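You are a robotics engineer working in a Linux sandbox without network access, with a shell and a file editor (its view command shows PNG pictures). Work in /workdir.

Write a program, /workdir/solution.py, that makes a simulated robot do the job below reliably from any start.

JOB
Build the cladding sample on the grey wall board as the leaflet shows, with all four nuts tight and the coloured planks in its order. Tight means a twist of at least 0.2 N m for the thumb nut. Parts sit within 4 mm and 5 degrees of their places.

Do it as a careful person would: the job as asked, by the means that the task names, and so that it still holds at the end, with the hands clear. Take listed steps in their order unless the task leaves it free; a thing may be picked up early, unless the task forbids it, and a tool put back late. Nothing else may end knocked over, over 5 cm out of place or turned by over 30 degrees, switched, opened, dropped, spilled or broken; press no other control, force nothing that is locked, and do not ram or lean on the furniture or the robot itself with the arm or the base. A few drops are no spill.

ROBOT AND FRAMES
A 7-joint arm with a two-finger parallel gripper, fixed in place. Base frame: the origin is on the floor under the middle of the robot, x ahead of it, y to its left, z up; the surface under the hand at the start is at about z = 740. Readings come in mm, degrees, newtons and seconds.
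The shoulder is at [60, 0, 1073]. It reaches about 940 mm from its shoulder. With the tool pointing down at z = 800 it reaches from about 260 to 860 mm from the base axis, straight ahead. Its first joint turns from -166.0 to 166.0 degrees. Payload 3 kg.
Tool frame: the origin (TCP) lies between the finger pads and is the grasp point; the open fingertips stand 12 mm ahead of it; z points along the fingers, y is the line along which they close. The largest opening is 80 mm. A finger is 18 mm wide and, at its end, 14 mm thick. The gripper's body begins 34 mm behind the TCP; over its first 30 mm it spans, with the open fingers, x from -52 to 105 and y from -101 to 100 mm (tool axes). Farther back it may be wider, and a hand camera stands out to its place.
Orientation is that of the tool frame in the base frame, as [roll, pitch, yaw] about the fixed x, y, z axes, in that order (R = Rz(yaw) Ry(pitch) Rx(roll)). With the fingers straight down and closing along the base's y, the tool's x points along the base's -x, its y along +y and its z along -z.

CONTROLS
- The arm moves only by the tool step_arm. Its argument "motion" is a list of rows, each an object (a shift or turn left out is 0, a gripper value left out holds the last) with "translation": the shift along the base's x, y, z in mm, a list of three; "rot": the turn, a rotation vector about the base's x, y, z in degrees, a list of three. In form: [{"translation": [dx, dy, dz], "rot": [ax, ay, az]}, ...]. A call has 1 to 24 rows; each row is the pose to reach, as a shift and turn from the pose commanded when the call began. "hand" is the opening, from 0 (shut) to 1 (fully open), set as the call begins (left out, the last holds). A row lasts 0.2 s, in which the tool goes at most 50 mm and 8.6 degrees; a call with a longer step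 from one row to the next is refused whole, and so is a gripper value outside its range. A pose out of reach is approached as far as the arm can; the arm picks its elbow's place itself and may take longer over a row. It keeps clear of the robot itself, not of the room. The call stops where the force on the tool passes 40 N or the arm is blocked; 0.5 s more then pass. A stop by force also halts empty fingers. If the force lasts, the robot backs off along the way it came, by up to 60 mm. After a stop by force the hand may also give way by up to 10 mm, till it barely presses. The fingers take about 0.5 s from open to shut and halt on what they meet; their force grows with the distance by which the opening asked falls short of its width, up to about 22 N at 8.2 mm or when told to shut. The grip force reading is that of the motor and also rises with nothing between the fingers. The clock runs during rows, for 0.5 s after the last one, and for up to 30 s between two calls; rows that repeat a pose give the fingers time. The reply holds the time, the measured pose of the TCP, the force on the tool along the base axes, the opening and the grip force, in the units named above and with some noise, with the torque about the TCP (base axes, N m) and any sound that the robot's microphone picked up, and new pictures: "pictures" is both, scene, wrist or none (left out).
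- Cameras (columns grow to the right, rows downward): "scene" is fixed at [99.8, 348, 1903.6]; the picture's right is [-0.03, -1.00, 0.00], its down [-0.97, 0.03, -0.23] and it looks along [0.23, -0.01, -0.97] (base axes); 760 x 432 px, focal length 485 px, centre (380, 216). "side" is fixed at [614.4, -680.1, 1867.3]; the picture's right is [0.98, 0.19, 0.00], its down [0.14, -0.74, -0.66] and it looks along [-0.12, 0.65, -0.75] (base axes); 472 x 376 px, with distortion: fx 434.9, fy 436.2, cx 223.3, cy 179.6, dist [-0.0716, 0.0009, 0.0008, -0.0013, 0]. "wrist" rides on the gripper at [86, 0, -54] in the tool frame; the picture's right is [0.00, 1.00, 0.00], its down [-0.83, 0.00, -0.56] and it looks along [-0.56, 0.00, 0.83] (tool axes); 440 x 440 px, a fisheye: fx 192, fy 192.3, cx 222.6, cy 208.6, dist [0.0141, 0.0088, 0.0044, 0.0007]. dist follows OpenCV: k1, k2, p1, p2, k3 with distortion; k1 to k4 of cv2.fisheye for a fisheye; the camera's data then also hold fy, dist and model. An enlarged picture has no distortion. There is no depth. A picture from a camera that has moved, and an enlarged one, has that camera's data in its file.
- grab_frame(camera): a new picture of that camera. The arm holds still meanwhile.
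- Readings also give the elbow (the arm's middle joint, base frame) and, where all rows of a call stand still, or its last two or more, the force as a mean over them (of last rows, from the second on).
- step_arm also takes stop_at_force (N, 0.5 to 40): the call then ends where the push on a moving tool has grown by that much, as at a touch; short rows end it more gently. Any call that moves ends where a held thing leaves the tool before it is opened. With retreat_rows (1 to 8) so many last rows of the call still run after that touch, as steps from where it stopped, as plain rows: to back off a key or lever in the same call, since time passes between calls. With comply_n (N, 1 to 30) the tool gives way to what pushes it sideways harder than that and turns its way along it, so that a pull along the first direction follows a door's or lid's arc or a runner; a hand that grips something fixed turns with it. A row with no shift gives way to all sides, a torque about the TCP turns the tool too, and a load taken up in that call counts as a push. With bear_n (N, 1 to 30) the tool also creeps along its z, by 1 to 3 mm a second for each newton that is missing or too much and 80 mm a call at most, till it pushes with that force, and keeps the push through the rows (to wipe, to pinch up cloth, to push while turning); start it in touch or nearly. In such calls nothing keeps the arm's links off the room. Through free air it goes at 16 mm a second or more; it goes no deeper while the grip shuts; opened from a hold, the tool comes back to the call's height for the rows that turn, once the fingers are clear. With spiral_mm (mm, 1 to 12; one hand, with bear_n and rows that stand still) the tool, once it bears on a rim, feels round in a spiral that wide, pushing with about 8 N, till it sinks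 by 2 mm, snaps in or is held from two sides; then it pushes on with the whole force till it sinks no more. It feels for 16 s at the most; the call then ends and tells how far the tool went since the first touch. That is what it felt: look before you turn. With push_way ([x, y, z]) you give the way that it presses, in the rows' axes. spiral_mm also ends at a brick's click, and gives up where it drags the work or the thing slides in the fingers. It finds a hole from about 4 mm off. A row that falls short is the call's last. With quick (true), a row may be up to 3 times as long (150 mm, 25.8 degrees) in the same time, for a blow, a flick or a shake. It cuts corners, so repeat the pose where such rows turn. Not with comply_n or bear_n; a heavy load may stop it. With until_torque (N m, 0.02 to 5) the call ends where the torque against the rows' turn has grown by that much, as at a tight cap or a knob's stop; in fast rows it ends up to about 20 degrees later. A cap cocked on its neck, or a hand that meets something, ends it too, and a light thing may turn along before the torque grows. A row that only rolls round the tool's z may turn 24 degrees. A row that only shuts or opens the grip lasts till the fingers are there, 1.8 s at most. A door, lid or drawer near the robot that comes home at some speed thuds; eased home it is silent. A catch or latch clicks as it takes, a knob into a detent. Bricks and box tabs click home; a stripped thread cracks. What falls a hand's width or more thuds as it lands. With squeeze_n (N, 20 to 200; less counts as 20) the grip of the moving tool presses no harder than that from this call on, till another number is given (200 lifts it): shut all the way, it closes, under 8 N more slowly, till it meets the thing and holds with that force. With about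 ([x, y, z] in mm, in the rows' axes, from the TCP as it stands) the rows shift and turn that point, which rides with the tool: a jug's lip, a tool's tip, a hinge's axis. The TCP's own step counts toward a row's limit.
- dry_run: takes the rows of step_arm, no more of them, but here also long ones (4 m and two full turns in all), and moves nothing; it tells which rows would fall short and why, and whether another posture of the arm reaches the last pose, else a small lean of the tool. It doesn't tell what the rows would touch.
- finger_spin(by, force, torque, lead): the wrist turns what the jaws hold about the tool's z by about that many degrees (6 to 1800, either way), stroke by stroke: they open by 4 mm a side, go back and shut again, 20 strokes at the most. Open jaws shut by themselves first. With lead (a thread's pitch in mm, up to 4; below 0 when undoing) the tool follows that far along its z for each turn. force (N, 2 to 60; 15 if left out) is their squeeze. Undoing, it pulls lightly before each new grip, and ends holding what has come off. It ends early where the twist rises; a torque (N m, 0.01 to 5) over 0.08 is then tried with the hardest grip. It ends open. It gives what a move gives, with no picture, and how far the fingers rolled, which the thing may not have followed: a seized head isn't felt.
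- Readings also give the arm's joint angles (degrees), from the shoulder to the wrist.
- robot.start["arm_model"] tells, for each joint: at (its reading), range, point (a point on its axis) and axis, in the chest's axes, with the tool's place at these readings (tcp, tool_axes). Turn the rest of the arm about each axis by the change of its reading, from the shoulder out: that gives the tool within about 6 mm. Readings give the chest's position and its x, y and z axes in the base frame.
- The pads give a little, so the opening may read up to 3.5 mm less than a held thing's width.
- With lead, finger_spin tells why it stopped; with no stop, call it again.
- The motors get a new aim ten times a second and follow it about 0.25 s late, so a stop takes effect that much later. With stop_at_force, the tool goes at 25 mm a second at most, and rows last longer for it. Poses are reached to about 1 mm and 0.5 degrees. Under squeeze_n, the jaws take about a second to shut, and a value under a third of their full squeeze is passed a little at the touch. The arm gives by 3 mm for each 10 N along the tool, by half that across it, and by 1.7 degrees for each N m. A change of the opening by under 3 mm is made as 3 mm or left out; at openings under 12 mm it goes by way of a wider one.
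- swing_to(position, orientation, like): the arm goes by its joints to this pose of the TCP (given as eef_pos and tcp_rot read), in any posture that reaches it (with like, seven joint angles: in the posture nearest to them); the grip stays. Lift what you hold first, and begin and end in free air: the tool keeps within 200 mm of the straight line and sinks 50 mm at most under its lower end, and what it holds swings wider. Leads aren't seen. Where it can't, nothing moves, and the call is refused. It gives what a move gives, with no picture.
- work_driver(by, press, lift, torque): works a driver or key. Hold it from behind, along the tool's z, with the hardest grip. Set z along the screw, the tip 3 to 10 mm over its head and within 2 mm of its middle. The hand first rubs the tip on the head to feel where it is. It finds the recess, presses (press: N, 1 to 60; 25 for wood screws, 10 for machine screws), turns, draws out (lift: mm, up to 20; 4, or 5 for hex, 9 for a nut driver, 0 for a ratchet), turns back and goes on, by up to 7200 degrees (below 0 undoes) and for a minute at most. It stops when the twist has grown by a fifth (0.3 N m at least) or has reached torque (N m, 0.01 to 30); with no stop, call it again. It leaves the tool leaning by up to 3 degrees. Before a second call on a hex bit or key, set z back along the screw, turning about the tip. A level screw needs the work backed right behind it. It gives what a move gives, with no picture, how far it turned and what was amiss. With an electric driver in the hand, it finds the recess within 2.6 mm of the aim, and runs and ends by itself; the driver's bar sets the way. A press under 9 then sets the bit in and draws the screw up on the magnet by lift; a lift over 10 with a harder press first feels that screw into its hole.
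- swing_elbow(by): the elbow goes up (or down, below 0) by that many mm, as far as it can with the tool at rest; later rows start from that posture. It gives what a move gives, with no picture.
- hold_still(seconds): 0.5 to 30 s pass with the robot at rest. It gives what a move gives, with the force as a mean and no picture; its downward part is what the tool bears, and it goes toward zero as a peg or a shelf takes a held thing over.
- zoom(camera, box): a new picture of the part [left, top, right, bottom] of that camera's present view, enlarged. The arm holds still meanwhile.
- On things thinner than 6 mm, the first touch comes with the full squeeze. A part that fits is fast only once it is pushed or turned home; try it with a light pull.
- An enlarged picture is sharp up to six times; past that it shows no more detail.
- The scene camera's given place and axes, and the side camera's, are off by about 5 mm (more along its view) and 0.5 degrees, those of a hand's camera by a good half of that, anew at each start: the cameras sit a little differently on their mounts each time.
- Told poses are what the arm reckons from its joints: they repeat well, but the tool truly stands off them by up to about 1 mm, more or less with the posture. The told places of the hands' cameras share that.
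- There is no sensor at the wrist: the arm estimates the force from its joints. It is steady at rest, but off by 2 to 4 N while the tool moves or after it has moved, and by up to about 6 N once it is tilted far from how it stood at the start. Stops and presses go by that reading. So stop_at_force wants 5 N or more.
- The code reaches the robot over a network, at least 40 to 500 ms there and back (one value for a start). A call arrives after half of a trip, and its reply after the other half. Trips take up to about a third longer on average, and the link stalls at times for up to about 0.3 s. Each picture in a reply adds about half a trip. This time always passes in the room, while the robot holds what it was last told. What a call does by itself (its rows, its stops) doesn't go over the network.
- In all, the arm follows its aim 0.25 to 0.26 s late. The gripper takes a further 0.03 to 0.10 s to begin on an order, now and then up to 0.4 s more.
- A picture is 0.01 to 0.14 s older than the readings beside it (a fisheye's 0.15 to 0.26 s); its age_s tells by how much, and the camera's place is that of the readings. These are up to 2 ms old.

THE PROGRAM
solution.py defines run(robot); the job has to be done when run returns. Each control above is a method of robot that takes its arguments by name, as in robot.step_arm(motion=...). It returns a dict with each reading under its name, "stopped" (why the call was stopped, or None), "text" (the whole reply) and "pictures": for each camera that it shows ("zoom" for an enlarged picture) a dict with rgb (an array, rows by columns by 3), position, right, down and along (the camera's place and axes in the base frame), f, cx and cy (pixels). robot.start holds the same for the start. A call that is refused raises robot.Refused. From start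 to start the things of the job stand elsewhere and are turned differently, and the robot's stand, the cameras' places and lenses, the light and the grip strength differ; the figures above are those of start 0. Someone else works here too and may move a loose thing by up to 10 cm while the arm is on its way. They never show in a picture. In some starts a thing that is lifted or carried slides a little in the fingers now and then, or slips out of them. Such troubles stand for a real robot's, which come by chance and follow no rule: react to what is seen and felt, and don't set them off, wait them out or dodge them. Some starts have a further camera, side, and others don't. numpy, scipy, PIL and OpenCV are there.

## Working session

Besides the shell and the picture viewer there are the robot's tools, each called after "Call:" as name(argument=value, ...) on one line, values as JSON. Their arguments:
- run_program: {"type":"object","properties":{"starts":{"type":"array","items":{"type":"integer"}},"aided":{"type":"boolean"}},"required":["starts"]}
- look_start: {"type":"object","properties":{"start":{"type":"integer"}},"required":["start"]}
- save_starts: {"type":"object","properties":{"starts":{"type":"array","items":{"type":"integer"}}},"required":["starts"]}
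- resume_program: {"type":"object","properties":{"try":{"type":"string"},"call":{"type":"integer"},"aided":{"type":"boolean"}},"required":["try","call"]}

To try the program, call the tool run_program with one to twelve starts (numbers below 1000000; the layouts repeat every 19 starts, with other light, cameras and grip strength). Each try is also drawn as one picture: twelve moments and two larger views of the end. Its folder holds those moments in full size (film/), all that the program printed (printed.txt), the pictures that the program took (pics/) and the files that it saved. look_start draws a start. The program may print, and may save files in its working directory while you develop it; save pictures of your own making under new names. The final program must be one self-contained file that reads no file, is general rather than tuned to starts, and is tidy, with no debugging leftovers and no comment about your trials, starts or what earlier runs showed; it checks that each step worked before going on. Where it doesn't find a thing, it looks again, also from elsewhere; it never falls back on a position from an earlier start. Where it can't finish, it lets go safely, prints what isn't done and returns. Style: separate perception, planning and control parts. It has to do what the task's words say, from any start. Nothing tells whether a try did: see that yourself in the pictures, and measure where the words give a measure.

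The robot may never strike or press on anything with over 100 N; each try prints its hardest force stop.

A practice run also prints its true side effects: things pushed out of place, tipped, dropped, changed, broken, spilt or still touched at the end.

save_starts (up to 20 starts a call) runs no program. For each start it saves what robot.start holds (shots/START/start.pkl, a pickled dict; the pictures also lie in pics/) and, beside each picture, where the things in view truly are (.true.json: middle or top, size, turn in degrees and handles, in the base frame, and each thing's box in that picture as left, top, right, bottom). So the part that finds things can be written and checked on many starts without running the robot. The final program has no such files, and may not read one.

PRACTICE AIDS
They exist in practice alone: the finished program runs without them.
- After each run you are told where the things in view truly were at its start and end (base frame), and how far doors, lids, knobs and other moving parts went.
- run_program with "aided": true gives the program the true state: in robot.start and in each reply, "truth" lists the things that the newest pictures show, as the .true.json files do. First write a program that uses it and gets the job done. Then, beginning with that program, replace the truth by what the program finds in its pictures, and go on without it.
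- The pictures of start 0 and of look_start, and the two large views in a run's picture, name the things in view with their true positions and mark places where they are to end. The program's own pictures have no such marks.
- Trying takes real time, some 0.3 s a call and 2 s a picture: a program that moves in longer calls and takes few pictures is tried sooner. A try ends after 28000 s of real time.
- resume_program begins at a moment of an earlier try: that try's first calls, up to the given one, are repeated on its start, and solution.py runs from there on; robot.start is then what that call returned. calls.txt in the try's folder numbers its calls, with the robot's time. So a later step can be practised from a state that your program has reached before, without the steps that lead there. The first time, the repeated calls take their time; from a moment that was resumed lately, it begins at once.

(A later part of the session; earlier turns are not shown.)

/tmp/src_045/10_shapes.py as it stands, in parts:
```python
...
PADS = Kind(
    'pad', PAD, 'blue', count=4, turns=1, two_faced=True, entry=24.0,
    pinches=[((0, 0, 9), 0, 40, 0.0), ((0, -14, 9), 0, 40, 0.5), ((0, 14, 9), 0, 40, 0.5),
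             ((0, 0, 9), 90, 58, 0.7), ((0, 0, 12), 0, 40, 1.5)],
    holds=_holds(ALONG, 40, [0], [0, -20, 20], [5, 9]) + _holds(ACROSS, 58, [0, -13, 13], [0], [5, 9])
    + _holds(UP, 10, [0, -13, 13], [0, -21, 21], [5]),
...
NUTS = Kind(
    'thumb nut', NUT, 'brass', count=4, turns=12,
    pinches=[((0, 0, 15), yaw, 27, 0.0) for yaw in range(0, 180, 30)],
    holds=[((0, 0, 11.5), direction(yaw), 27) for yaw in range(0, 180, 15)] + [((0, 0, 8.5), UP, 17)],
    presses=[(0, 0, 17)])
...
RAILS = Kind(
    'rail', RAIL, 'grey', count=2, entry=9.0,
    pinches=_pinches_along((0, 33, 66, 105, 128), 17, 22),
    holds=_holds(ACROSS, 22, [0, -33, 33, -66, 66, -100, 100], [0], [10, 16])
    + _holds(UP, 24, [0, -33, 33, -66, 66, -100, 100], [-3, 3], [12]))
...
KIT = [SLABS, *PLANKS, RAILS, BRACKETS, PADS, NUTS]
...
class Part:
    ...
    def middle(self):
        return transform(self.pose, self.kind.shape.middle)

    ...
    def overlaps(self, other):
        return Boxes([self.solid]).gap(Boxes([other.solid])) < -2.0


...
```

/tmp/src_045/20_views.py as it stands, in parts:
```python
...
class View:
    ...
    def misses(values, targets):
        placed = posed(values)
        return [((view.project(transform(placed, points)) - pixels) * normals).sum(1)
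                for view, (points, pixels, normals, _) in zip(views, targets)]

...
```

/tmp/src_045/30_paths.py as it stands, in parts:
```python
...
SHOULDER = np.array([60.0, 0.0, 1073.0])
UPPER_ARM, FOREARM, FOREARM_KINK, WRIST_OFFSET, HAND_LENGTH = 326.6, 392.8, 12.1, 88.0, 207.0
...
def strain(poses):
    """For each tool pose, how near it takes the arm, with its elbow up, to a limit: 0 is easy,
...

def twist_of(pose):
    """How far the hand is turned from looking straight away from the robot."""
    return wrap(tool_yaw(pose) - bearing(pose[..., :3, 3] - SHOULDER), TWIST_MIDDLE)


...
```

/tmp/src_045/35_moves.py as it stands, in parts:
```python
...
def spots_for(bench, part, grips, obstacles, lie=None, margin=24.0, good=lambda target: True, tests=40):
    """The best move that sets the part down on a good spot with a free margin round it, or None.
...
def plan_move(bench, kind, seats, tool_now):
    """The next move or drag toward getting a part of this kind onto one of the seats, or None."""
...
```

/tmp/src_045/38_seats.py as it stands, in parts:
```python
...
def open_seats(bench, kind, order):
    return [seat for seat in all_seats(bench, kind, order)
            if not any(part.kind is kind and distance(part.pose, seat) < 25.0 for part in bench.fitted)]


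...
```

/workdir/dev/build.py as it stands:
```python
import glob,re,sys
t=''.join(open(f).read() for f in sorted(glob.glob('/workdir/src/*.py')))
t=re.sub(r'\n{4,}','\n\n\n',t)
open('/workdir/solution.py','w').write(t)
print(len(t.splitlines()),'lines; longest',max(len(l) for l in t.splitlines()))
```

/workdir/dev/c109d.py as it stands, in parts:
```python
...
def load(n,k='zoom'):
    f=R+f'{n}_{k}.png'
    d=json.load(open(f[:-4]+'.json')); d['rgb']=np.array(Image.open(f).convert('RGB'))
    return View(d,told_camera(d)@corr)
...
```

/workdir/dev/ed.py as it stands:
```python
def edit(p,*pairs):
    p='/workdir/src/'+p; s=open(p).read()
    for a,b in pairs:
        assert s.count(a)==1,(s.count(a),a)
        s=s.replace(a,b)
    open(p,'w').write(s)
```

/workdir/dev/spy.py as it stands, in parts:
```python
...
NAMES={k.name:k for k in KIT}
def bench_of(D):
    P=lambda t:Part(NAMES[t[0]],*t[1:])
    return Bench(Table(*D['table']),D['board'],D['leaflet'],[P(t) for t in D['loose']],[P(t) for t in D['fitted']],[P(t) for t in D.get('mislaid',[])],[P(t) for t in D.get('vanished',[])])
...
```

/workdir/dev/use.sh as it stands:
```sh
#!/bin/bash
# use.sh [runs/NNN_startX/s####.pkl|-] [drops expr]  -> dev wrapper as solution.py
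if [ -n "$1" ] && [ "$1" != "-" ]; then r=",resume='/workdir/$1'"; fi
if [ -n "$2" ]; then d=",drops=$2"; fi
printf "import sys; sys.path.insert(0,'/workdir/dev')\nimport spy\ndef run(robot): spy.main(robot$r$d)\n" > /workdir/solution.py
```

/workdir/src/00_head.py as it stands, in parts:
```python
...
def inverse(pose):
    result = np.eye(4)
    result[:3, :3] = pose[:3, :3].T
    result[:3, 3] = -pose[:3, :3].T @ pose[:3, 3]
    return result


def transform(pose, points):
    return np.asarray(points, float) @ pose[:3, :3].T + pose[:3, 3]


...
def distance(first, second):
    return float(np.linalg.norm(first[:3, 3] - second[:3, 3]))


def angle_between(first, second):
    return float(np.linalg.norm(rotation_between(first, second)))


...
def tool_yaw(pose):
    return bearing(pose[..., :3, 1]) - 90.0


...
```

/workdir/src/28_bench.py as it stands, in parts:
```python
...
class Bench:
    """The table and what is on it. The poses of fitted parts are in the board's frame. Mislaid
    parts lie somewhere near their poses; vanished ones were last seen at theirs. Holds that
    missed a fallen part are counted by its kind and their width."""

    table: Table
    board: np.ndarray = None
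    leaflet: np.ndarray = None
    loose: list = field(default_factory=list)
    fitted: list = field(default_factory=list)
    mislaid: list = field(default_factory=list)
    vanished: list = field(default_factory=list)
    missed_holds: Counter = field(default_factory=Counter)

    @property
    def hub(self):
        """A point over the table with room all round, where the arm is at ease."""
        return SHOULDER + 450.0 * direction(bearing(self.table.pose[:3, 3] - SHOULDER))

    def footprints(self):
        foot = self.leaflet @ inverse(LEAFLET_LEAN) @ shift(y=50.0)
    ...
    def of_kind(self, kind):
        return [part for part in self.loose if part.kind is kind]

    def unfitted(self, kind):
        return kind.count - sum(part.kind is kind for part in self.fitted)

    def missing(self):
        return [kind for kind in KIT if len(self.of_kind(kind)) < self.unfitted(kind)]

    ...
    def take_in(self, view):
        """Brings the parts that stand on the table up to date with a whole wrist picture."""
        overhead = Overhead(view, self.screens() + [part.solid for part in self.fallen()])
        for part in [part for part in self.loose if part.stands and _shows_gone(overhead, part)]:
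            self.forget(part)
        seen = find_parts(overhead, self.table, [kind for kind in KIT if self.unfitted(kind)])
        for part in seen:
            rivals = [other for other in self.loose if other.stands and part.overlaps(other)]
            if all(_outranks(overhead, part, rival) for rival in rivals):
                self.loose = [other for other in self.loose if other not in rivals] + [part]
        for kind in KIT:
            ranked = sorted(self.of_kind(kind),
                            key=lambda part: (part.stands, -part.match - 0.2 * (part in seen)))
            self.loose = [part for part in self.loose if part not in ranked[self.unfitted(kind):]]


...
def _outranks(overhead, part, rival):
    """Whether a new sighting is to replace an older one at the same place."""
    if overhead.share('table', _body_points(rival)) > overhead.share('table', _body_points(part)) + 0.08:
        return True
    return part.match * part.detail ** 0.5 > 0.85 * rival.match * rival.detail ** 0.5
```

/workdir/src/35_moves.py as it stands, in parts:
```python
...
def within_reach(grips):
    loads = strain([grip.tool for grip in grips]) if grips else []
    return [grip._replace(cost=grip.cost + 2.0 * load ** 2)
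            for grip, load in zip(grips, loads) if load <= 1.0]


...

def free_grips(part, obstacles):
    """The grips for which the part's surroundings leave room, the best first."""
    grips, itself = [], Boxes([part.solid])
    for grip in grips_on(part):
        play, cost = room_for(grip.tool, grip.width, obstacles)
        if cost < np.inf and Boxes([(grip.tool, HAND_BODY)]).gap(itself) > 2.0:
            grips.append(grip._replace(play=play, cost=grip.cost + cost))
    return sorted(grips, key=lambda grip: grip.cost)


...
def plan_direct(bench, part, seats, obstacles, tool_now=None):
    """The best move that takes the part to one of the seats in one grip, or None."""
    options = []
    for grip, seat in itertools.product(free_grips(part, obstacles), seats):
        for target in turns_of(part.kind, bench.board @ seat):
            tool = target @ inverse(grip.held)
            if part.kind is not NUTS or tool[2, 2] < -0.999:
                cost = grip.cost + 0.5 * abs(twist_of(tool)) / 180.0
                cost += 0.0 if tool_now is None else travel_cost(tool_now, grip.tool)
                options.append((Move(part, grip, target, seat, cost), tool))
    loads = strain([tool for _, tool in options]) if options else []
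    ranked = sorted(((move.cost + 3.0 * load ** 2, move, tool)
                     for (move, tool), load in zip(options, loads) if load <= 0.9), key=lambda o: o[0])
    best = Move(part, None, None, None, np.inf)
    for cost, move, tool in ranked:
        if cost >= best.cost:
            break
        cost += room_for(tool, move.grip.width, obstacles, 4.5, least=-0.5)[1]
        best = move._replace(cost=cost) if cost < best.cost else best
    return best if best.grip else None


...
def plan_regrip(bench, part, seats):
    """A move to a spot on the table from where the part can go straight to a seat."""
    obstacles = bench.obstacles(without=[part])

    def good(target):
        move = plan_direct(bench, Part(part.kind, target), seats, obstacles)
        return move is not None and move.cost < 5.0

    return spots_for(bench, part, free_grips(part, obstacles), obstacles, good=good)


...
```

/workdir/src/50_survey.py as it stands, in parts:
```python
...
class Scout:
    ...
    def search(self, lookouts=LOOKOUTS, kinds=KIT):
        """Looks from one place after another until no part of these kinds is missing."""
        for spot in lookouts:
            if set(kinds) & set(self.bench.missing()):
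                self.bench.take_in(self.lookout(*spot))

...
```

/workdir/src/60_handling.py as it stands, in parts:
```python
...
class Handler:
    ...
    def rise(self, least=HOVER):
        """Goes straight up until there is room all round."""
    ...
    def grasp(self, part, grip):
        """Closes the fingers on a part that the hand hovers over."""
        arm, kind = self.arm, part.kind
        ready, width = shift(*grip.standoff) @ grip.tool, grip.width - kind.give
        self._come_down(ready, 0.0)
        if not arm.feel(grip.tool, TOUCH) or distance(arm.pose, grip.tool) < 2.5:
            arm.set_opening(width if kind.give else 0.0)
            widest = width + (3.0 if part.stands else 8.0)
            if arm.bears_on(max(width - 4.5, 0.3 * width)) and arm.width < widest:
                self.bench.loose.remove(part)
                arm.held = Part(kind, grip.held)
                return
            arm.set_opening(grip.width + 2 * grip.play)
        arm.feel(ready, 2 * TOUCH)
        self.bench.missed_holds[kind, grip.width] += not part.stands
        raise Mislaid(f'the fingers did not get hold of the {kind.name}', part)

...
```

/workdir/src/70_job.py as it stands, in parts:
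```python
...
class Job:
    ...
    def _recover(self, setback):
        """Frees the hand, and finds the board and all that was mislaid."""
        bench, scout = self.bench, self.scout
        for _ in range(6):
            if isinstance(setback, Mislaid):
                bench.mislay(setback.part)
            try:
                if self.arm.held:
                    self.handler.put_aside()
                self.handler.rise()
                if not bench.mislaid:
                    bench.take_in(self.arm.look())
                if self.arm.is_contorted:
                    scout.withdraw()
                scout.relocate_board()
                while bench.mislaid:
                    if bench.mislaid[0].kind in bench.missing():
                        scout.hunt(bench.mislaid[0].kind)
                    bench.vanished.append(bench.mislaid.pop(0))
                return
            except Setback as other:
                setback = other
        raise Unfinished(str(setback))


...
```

```bash
cd /workdir; cp -r src /tmp/src_047; python3 - <<'E'
import sys; sys.path.insert(0,'dev')
from ed import edit
edit('30_paths.py',
('''def twist_of(pose):''','''def is_cramped(pose):
    """Whether the hand is so near the robot that the elbow cannot fold enough for it to rise."""
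    return np.linalg.norm((transform(pose, (0.0, 0.0, -HAND_LENGTH)) - SHOULDER)[:2]) < 308.0


def twist_of(pose):'''))
edit('35_moves.py',
('''grip.cost + 2.0 * load ** 2)
''','''grip.cost + 2.0 * load ** 2 + 8.0 * is_cramped(grip.tool))
'''),
('''def free_grips(part, obstacles):
    """The grips for which the part's surroundings leave room, the best first."""
''','''def free_grips(part, obstacles, misses=()):
    """The grips for which the part's surroundings leave room, the best first. A grip counts
    as worse for each of the misses (tool poses) that is like it."""
'''),
('''            grips.append(grip._replace(play=play, cost=grip.cost + cost))
''','''            cost += 2.0 * sum(distance(grip.tool, miss) < 10.0 and angle_between(grip.tool, miss) < 20.0
                              for miss in misses)
            grips.append(grip._replace(play=play, cost=grip.cost + cost))
'''),
('itertools.product(free_grips(part, obstacles), seats)','itertools.product(free_grips(part, obstacles, bench.misses), seats)'),
('return spots_for(bench, part, free_grips(part, obstacles), obstacles, good=good)','return spots_for(bench, part, free_grips(part, obstacles, bench.misses), obstacles, good=good)'),
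)
edit('28_bench.py',
('''Holds that
    missed a fallen part are counted by its kind and their width."""''','''Misses are
    the tool's poses in grips that failed; holds that missed a fallen part are also counted by
    its kind and their width."""'''),
('''    missed_holds: Counter''','''    misses: list = field(default_factory=list)
    missed_holds: Counter'''),
('''        for part in seen:
            rivals = [other for other in self.loose if other.stands and part.overlaps(other)]
            if all(_outranks(overhead, part, rival) for rival in rivals):
                self.loose = [other for other in self.loose if other not in rivals] + [part]
        for kind in KIT:
            ranked = sorted(self.of_kind(kind),
                            key=lambda part: (part.stands, -part.match - 0.2 * (part in seen)))
            self.loose = [part for part in self.loose if part not in ranked[self.unfitted(kind):]]
''','''
        def surplus(parts, kind):
            ranked = sorted((part for part in parts if part.kind is kind),
                            key=lambda part: (part.stands, -part.match - 0.2 * (part in seen)))
            return ranked[self.unfitted(kind):]

        for part in seen:
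            rivals = [other for other in self.loose if other.stands and part.overlaps(other)]
            renewed = [other for other in self.loose if other not in rivals] + [part]
            if (all(_outranks(overhead, part, rival) for rival in rivals)
                    and part not in surplus(renewed, part.kind)):
                self.loose = renewed
        self.loose = [part for part in self.loose if part not in surplus(self.loose, part.kind)]
'''))
edit('60_handling.py',
('''        self.bench.missed_holds[kind''','''        self.bench.misses.append(grip.tool)
        self.bench.missed_holds[kind'''))
edit('70_job.py',
('''                    bench.vanished.append(bench.mislaid.pop(0))
''','''                    bench.vanished.append(bench.mislaid.pop(0))
                scout.search()
'''))
E
sed -n 28,43p dev/spy.py; cat dev/lib.py | head -20; cat dev/all.sh; grep -n "^class Part" -B2 -A12 src/10_shapes.py
```

```text
    import copy
    n='v%04d_%s'%(R[0].n,tag); cv2.imwrite(n+'.jpg',overlay(view,items,sc=1,text=n)[:,:,::-1],[1,92])
    v=copy.copy(view); v._responses={}; v.__dict__.pop('levels',None); pickle.dump((v,[(getattr(i[0],'members',None) and 'G' or [k.name for k in KIT+[WALL_BOARD] if k.shape is i[0]][0],i[1]) for i in items]),open(n+'.pkl','wb'))
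def state(job):
    b=job.scout.bench; a=job.arm; P=lambda p:p and (p.kind.name,p.pose,p.match,p.detail)
    return dict(table=(b.table.pose,b.table.half,b.table.walls),board=b.board,leaflet=b.leaflet,loose=[P(p) for p in b.loose],fitted=[P(p) for p in b.fitted],order=[k.name for k in job.order],arm=(None,a.mount,a.offset,a.aim,P(a.held)),mislaid=[P(p) for p in b.mislaid],vanished=[P(p) for p in b.vanished])
NAMES={k.name:k for k in KIT}
def bench_of(D):
    P=lambda t:Part(NAMES[t[0]],*t[1:])
    return Bench(Table(*D['table']),D['board'],D['leaflet'],[P(t) for t in D['loose']],[P(t) for t in D['fitted']],[P(t) for t in D.get('mislaid',[])],[P(t) for t in D.get('vanished',[])])
def restore(job,D):
    a=job.arm; old,a.mount,a.offset,a.aim,h=D['arm']
    if old is not None: a.aim=a.aim@inverse(a.offset); a.offset=np.eye(4)
    if a.aim is None: a.aim=a.pose@a.offset
    a.pose=a.pose@a.offset; a.held=h and Part(NAMES[h[0]],*h[1:])
    job.bench=job.scout.bench=bench_of(D); job.order=[NAMES[n] for n in D['order']]; job.handler=Handler(job.scout)
"""dev: loads src/*.py into this namespace"""
import glob as _g, pickle, sys, os, time
for _f in sorted(_g.glob('/workdir/src/*.py')):
    exec(compile(open(_f).read(), _f, 'exec'))
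np.set_printoptions(precision=2, suppress=True, linewidth=200)
def overlay(view, items, sc=2, text=None):
    im = cv2.resize(view.rgb, None, fx=sc, fy=sc, interpolation=cv2.INTER_CUBIC)
    for it in items:
        shape, pose = it[:2]; col = it[2] if len(it) > 2 else (255, 0, 0)
        pts, _ = visible_edges(view, shape, pose)
        for q in view.project(transform(pose, pts)):
            cv2.circle(im, tuple(np.round(((q + .5) * sc - .5) * 16).astype(int).tolist()), 10, col, -1, cv2.LINE_AA, 4)
    if text: cv2.putText(im, text, (4, 14), 0, .5, (255, 255, 0), 1)
    return im
def save(name, im): cv2.imwrite(name, im[:, :, ::-1])
def sheet(name, ims, cols):
    h = max(i.shape[0] for i in ims); w = max(i.shape[1] for i in ims); rows = -(-len(ims) // cols)
    M = np.zeros((rows * h, cols * w, 3), np.uint8)
    for k, i in enumerate(ims): M[k // cols * h:k // cols * h + i.shape[0], k % cols * w:k % cols * w + i.shape[1]] = i
    save(name, M)
cd /workdir; python3 dev/off.py 0 1 2 3 4 5 6 7 8 9 > /tmp/o1 2>&1 & python3 dev/off.py 10 11 12 13 14 15 16 17 18 > /tmp/o2 2>&1; wait; cat /tmp/o1 /tmp/o2
297-
298-@dataclass(eq=False)
299:class Part:
300-    """A part at a pose, with how well it matched and the pixels per mm it was seen at."""
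301-
302-    kind: Kind
303-    pose: np.ndarray
304-    match: float = 1.0
305-    detail: float = 0.0
306-
307-    @property
308-    def solid(self):
309-        return self.pose, self.kind.shape.hull
310-
311-    @property
```

```bash
cd /workdir; cat > /tmp/t57.py <<'E'
import sys,glob,pickle
sys.path.insert(0,'dev')
import spy
from lib import *
D=pickle.load(open('runs/048_start57/s0628.pkl','rb'))
b=spy.bench_of(D); order=[spy.NAMES[n] for n in D['order']]
m=plan_move(b,NUTS,open_seats(b,NUTS,order),D['arm'][3])
print(type(m).__name__,m.seat is None,m.cost,m.grip.tool,m.target, twist_of(m.grip.tool), strain([m.grip.tool, m.target@inverse(m.grip.held)]))
b=spy.bench_of(pickle.load(open('runs/048_start63/s0064.pkl','rb')))
b2=spy.bench_of(pickle.load(open('runs/048_start63/s0084.pkl','rb')))
b.loose+=[p for p in b2.loose if not p.stands]
show=lambda ps:[(p.kind.name,np.round(p.middle[:2]).tolist(),round(p.match,2),round(p.detail,2)) for p in ps]
for n in ['v0084_round0a','v0084_round2a']:
    v=pickle.load(open(f'runs/048_start63/{n}.pkl','rb'))[0]
    b.take_in(v); print('  rails',show(b.of_kind(RAILS)),b.missing())
D=pickle.load(open('runs/048_start63/s0119.pkl','rb')); b=spy.bench_of(D)
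for i in range(6):
    m=plan_move(b,PADS,open_seats(b,PADS,order),D['arm'][3]); print(np.round(m.part.middle),m.grip.width,round(m.cost,1),round(float(tool_yaw(m.grip.tool))),m.seat is None); b.misses.append(m.grip.tool)
E
python3 /tmp/t57.py; time bash dev/all.sh | cut -c1-200 | tail -50
```

```text
Move True 0.9704305914569551 [[ -0.49  -0.87  -0.1  201.96]
 [ -0.85   0.5   -0.18 253.08]
 [  0.21   0.    -0.98 759.89]
 [  0.     0.     0.     1.  ]] [[  1.    -0.     0.   233.11]
 [  0.     1.     0.   285.55]
 [  0.     0.     1.   740.  ]
 [  0.     0.     0.     1.  ]] -0.5056398126004638 [0.18 0.  ]
  rails [('rail', [302.0, 469.0], 0.71, 0.52), ('rail', [572.0, 210.0], 0.77, 0.52)] []
  rails [('rail', [302.0, 469.0], 0.71, 0.52), ('rail', [572.0, 210.0], 0.77, 0.52)] []
[370. 594. 745.] 40 0.3 -144 False
[231. 714. 745.] 40 0.5 -154 False
[370. 594. 745.] 40 0.8 -144 False
[370. 594. 745.] 40 0.8 -144 False
[370. 594. 745.] 40 0.9 36 False
[231. 714. 745.] 40 1.0 -154 False
0 6s DRAG-pad:0.9/t0/tw40/s0.00/L60(2s) >thu:1.0/t12/p6.0
1 5s DRAG-pad:3.8/t22/tw-28/s0.48/L90(1s) >braPIN:11.1/t33/p6.0
2 3s bra:3.9/t-12/p6.0 >red:4.7/t24/p6.0 bla:3.8/t0/p6.0
3 3s pad:6.9/t24/p6.0 >braPIN:10.1/t-23/p6.0 red:6.7/t-12/p6.0
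4 4s >braPIN:14.0/t42/p6.0 DRAG-whi:9.0/t37/tw182/s0.88/L90(1s) whi:4.6/t24/p6.0
5 8s pad:3.5/t12/p6.0 >braPIN:8.8/t-23/p6.0 >braPIN:8.5/t-12/p6.0(2s) DRAG-sla:3.7/t22/tw0/s0.23/L60(1s) sla:7.5/t-12/p2.6 gre:3.6/t0/p6.0 >red:7.6/t-23/p6.0
6 4s >bra:4.7/t-23/p6.0 >thu:0.9/t12/p6.0
7 5s pad:3.7/t12/p6.0 rai:3.7/t0/p2.9 DRAG-whi:3.6/t22/tw0/s0.43/L60(1s) gre:3.7/t0/p6.0
8 5s >braPIN:8.7/t12/p6.0 DRAG-red:1.7/t22/tw0/s0.00/L60(1s)
9 14s >bra:1.2/t0/p6.0(3s) >bra:0.3/t0/p6.0(2s) >bra:2.4/t0/p6.0(3s) DRAG-pad:4.0/t30/tw-1/s0.51/L125(1s) >braPIN:6.3/t0/p6.0 gre:3.8/t0/p6.0 >red:7.2/t-23/p6.0
10 6s >braPIN:7.1/t0/p6.0 bra:5.2/t-23/p6.0 DRAG-red:3.1/t37/tw0/s0.15/L90(2s)
11 5s bra:6.6/t33/p6.0 >braPIN:6.2/t0/p6.0 DRAG-red:1.7/t22/tw0/s0.00/L60(1s)
12 4s pad:4.6/t-12/p6.0 >braPIN:6.2/t0/p6.0 gre:3.5/t0/p6.0 red:4.9/t-12/p6.0
13 4s >pad:5.1/t-23/p6.0 >braPIN:10.4/t24/p6.0 red:3.8/t0/p6.0
14 6s DRAG-pad:5.0/t22/tw49/s0.63/L60(3s) pad:3.9/t-12/p6.0 >braPIN:11.2/t-32/p6.0 gre:3.6/t0/p6.0
15 5s >braPIN:9.1/t-23/p6.0 DRAG-red:2.7/t37/tw0/s0.06/L90(2s)
16 4s bra:4.1/t-12/p6.0 >bra:5.8/t-32/p6.0 >red:4.9/t-12/p6.0
17 6s DRAG-pad:1.5/t0/tw30/s0.00/L35(2s) >pad:0.8/t0/p6.0 pad:4.6/t12/p6.0 >bra:7.0/t-32/p6.0 red:4.4/t0/p6.0
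18 6s >bra:1.1/t12/p6.0 >pad:7.3/t24/p6.0 >braPIN:8.2/t12/p6.0 DRAG-red:2.5/t22/tw-1/s0.12/L90(2s)
real	0m58.679s
user	1m43.476s
sys	0m0.295s
```

```bash
cd /workdir; dev/use.sh runs/048_start57/s0628.pkl; cat solution.py; sed -n 625,630p runs/048_start57/calls.txt | cut -c1-150
```

```text
import sys; sys.path.insert(0,'/workdir/dev')
import spy
def run(robot): spy.main(robot,resume='/workdir/runs/048_start57/s0628.pkl')
625 1055.9 s step_arm
626 1057.1 s step_arm
627 1058.5 s step_arm
628 1058.5 s zoom
629 1062.5 s step_arm
630 1063.4 s swing_to
```

Call:
resume_program(try="048_start57", call=628)

```text
start 57: the program ran to its end; ended at 1446 s after 242 calls; force stops 0; side effects: none; picture: runs/049_start57/film.png
truly, at the start (base frame, mm): wall board middle [454.0, 371.0, 767.0], turned -45.0 degrees; thermal pad middle [215.0, 516.0, 745.0], turned -14.0 degrees; wall bracket middle [127.0, 456.0, 764.0], turned -12.0 degrees; thermal pad middle [16.0, 616.0, 745.0], turned 151.0 degrees; wall bracket middle [332.0, 703.0, 764.0], turned -177.0 degrees; thermal pad middle [158.0, 725.0, 745.0], turned 119.0 degrees; wall bracket middle [91.0, 656.0, 764.0], turned 29.0 degrees; thermal pad middle [160.0, 585.0, 745.0], turned -117.0 degrees; wall bracket middle [268.0, 600.0, 764.0], turned 40.0 degrees; insulation slab middle [714.0, -63.0, 760.0], turned -116.0 degrees; carrier rail middle [257.0, 458.0, 752.0], turned 47.0 degrees; carrier rail middle [567.0, 203.0, 752.0], turned 48.0 degrees; white plank middle [655.0, 123.0, 750.0], turned -50.0 degrees; green plank middle [476.0, 20.0, 750.0], turned -52.0 degrees; red plank middle [734.0, 201.0, 750.0], turned 149.0 degrees; black plank middle [580.0, 60.0, 750.0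], turned -41.0 degrees
truly, at the end (base frame, mm): wall board middle [453.0, 369.0, 767.0], turned -45.0 degrees; thermal pad middle [453.0, 496.0, 765.0], turned -45.0 degrees; wall bracket middle [569.0, 359.0, 794.0], turned -45.0 degrees; thermal pad middle [453.0, 243.0, 765.0], turned 135.0 degrees; wall bracket middle [335.0, 380.0, 794.0], turned 135.0 degrees; thermal pad middle [326.0, 371.0, 765.0], turned 135.0 degrees; wall bracket middle [462.0, 253.0, 794.0], turned 135.0 degrees; thermal pad middle [579.0, 369.0, 765.0], turned -45.0 degrees; wall bracket middle [443.0, 486.0, 794.0], turned -45.0 degrees; insulation slab middle [453.0, 370.0, 780.0], turned -45.0 degrees; carrier rail middle [421.0, 338.0, 822.0], turned -45.0 degrees; carrier rail middle [485.0, 402.0, 822.0], turned 135.0 degrees; white plank middle [382.0, 441.0, 830.0], turned -135.0 degrees; green plank middle [429.0, 394.0, 830.0], turned 45.0 degrees; red plank middle [475.0, 347.0, 830.0], turned -135.0 degrees; black plank middle [523.0, 299.0, 830.0], turned 45.0 degrees
calls 870 real 595 cpu 19
```

```bash
cd /workdir; grep -E "SETBACK|FOUND|plan thumb|GIVEUP|bears|firm" runs/049_start57/events.log | cut -c1-170 | head -20; python3 dev/build.py; cp solution.py dev/solution_050.py; python3 -m pyflakes solution.py 2>&1 | head; python3 -c "
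import importlib.util as u
s=u.spec_from_file_location('s','solution.py'); m=u.module_from_spec(s); import sys; sys.modules['s']=m; s.loader.exec_module(m); print('ok')"; diff dev/solution_047.py solution.py | head -90
```

```text
[629 1058s] plan thumb nut table c1.0 tilt12 tw-1 s0.18 w27 p6.0 at 201.4 252.2 740.0 0.2 233.1 285.6 740.0 0.2 cpu0.2
[633 1063s] plan thumb nut table c1.0 tilt12 tw-1 s0.19 w27 p6.0 at 201.0 251.8 740.0 -0.4 233.1 285.6 740.0 -0.4 cpu0.2
[649 1082s] plan thumb nut seat c0.2 tilt-0 tw1 s0.05 w27 p6.0 at 232.3 284.4 740.0 -0.1 447.0 236.2 784.0 -15.0 cpu0.0
[652 1084s] plan thumb nut seat c0.2 tilt-0 tw1 s0.05 w27 p6.0 at 232.2 284.6 740.0 -0.5 447.0 236.2 784.0 -15.0 cpu0.0
[707 1201s] firm 0.22 False turned110
[711 1211s] firm 0.22 False turned110
[715 1220s] firm 0.22 True turned81
[720 1226s] bears True yawleft108 z796.9
[724 1231s] firm 0.35 True turned1
3072 lines; longest 110
python3.13: No module named pyflakes
ok
1280,1281c1280,1282
<     parts lie somewhere near their poses; vanished ones were last seen at theirs. Holds that
<     missed a fallen part are counted by its kind and their width."""
---
>     parts lie somewhere near their poses; vanished ones were last seen at theirs. Misses are
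>     the tool's poses in grips that failed; holds that missed a fallen part are also counted by
>     its kind and their width."""
1289a1291
>     misses: list = field(default_factory=list)
1367a1370,1375
> 
>         def surplus(parts, kind):
>             ranked = sorted((part for part in parts if part.kind is kind),
>                             key=lambda part: (part.stands, -part.match - 0.2 * (part in seen)))
>             return ranked[self.unfitted(kind):]
> 
1370,1375c1378,1382
<             if all(_outranks(overhead, part, rival) for rival in rivals):
<                 self.loose = [other for other in self.loose if other not in rivals] + [part]
<         for kind in KIT:
<             ranked = sorted(self.of_kind(kind),
<                             key=lambda part: (part.stands, -part.match - 0.2 * (part in seen)))
<             self.loose = [part for part in self.loose if part not in ranked[self.unfitted(kind):]]
---
>             renewed = [other for other in self.loose if other not in rivals] + [part]
>             if (all(_outranks(overhead, part, rival) for rival in rivals)
>                     and part not in surplus(renewed, part.kind)):
>                 self.loose = renewed
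>         self.loose = [part for part in self.loose if part not in surplus(self.loose, part.kind)]
1438a1446,1450
> def is_cramped(pose):
>     """Whether the hand is so near the robot that the elbow cannot fold enough for it to rise."""
>     return np.linalg.norm((transform(pose, (0.0, 0.0, -HAND_LENGTH)) - SHOULDER)[:2]) < 308.0
> 
> 
1581c1593
<     return [grip._replace(cost=grip.cost + 2.0 * load ** 2)
---
>     return [grip._replace(cost=grip.cost + 2.0 * load ** 2 + 8.0 * is_cramped(grip.tool))
1608,1609c1620,1622
< def free_grips(part, obstacles):
<     """The grips for which the part's surroundings leave room, the best first."""
---
> def free_grips(part, obstacles, misses=()):
>     """The grips for which the part's surroundings leave room, the best first. A grip counts
>     as worse for each of the misses (tool poses) that is like it."""
1613a1627,1628
>             cost += 2.0 * sum(distance(grip.tool, miss) < 10.0 and angle_between(grip.tool, miss) < 20.0
>                               for miss in misses)
1629c1644
<     for grip, seat in itertools.product(free_grips(part, obstacles), seats):
---
>     for grip, seat in itertools.product(free_grips(part, obstacles, bench.misses), seats):
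1698c1713
<     return spots_for(bench, part, free_grips(part, obstacles), obstacles, good=good)
---
>     return spots_for(bench, part, free_grips(part, obstacles, bench.misses), obstacles, good=good)
2604a2620
>         self.bench.misses.append(grip.tool)
3043a3060
>                 scout.search()
```

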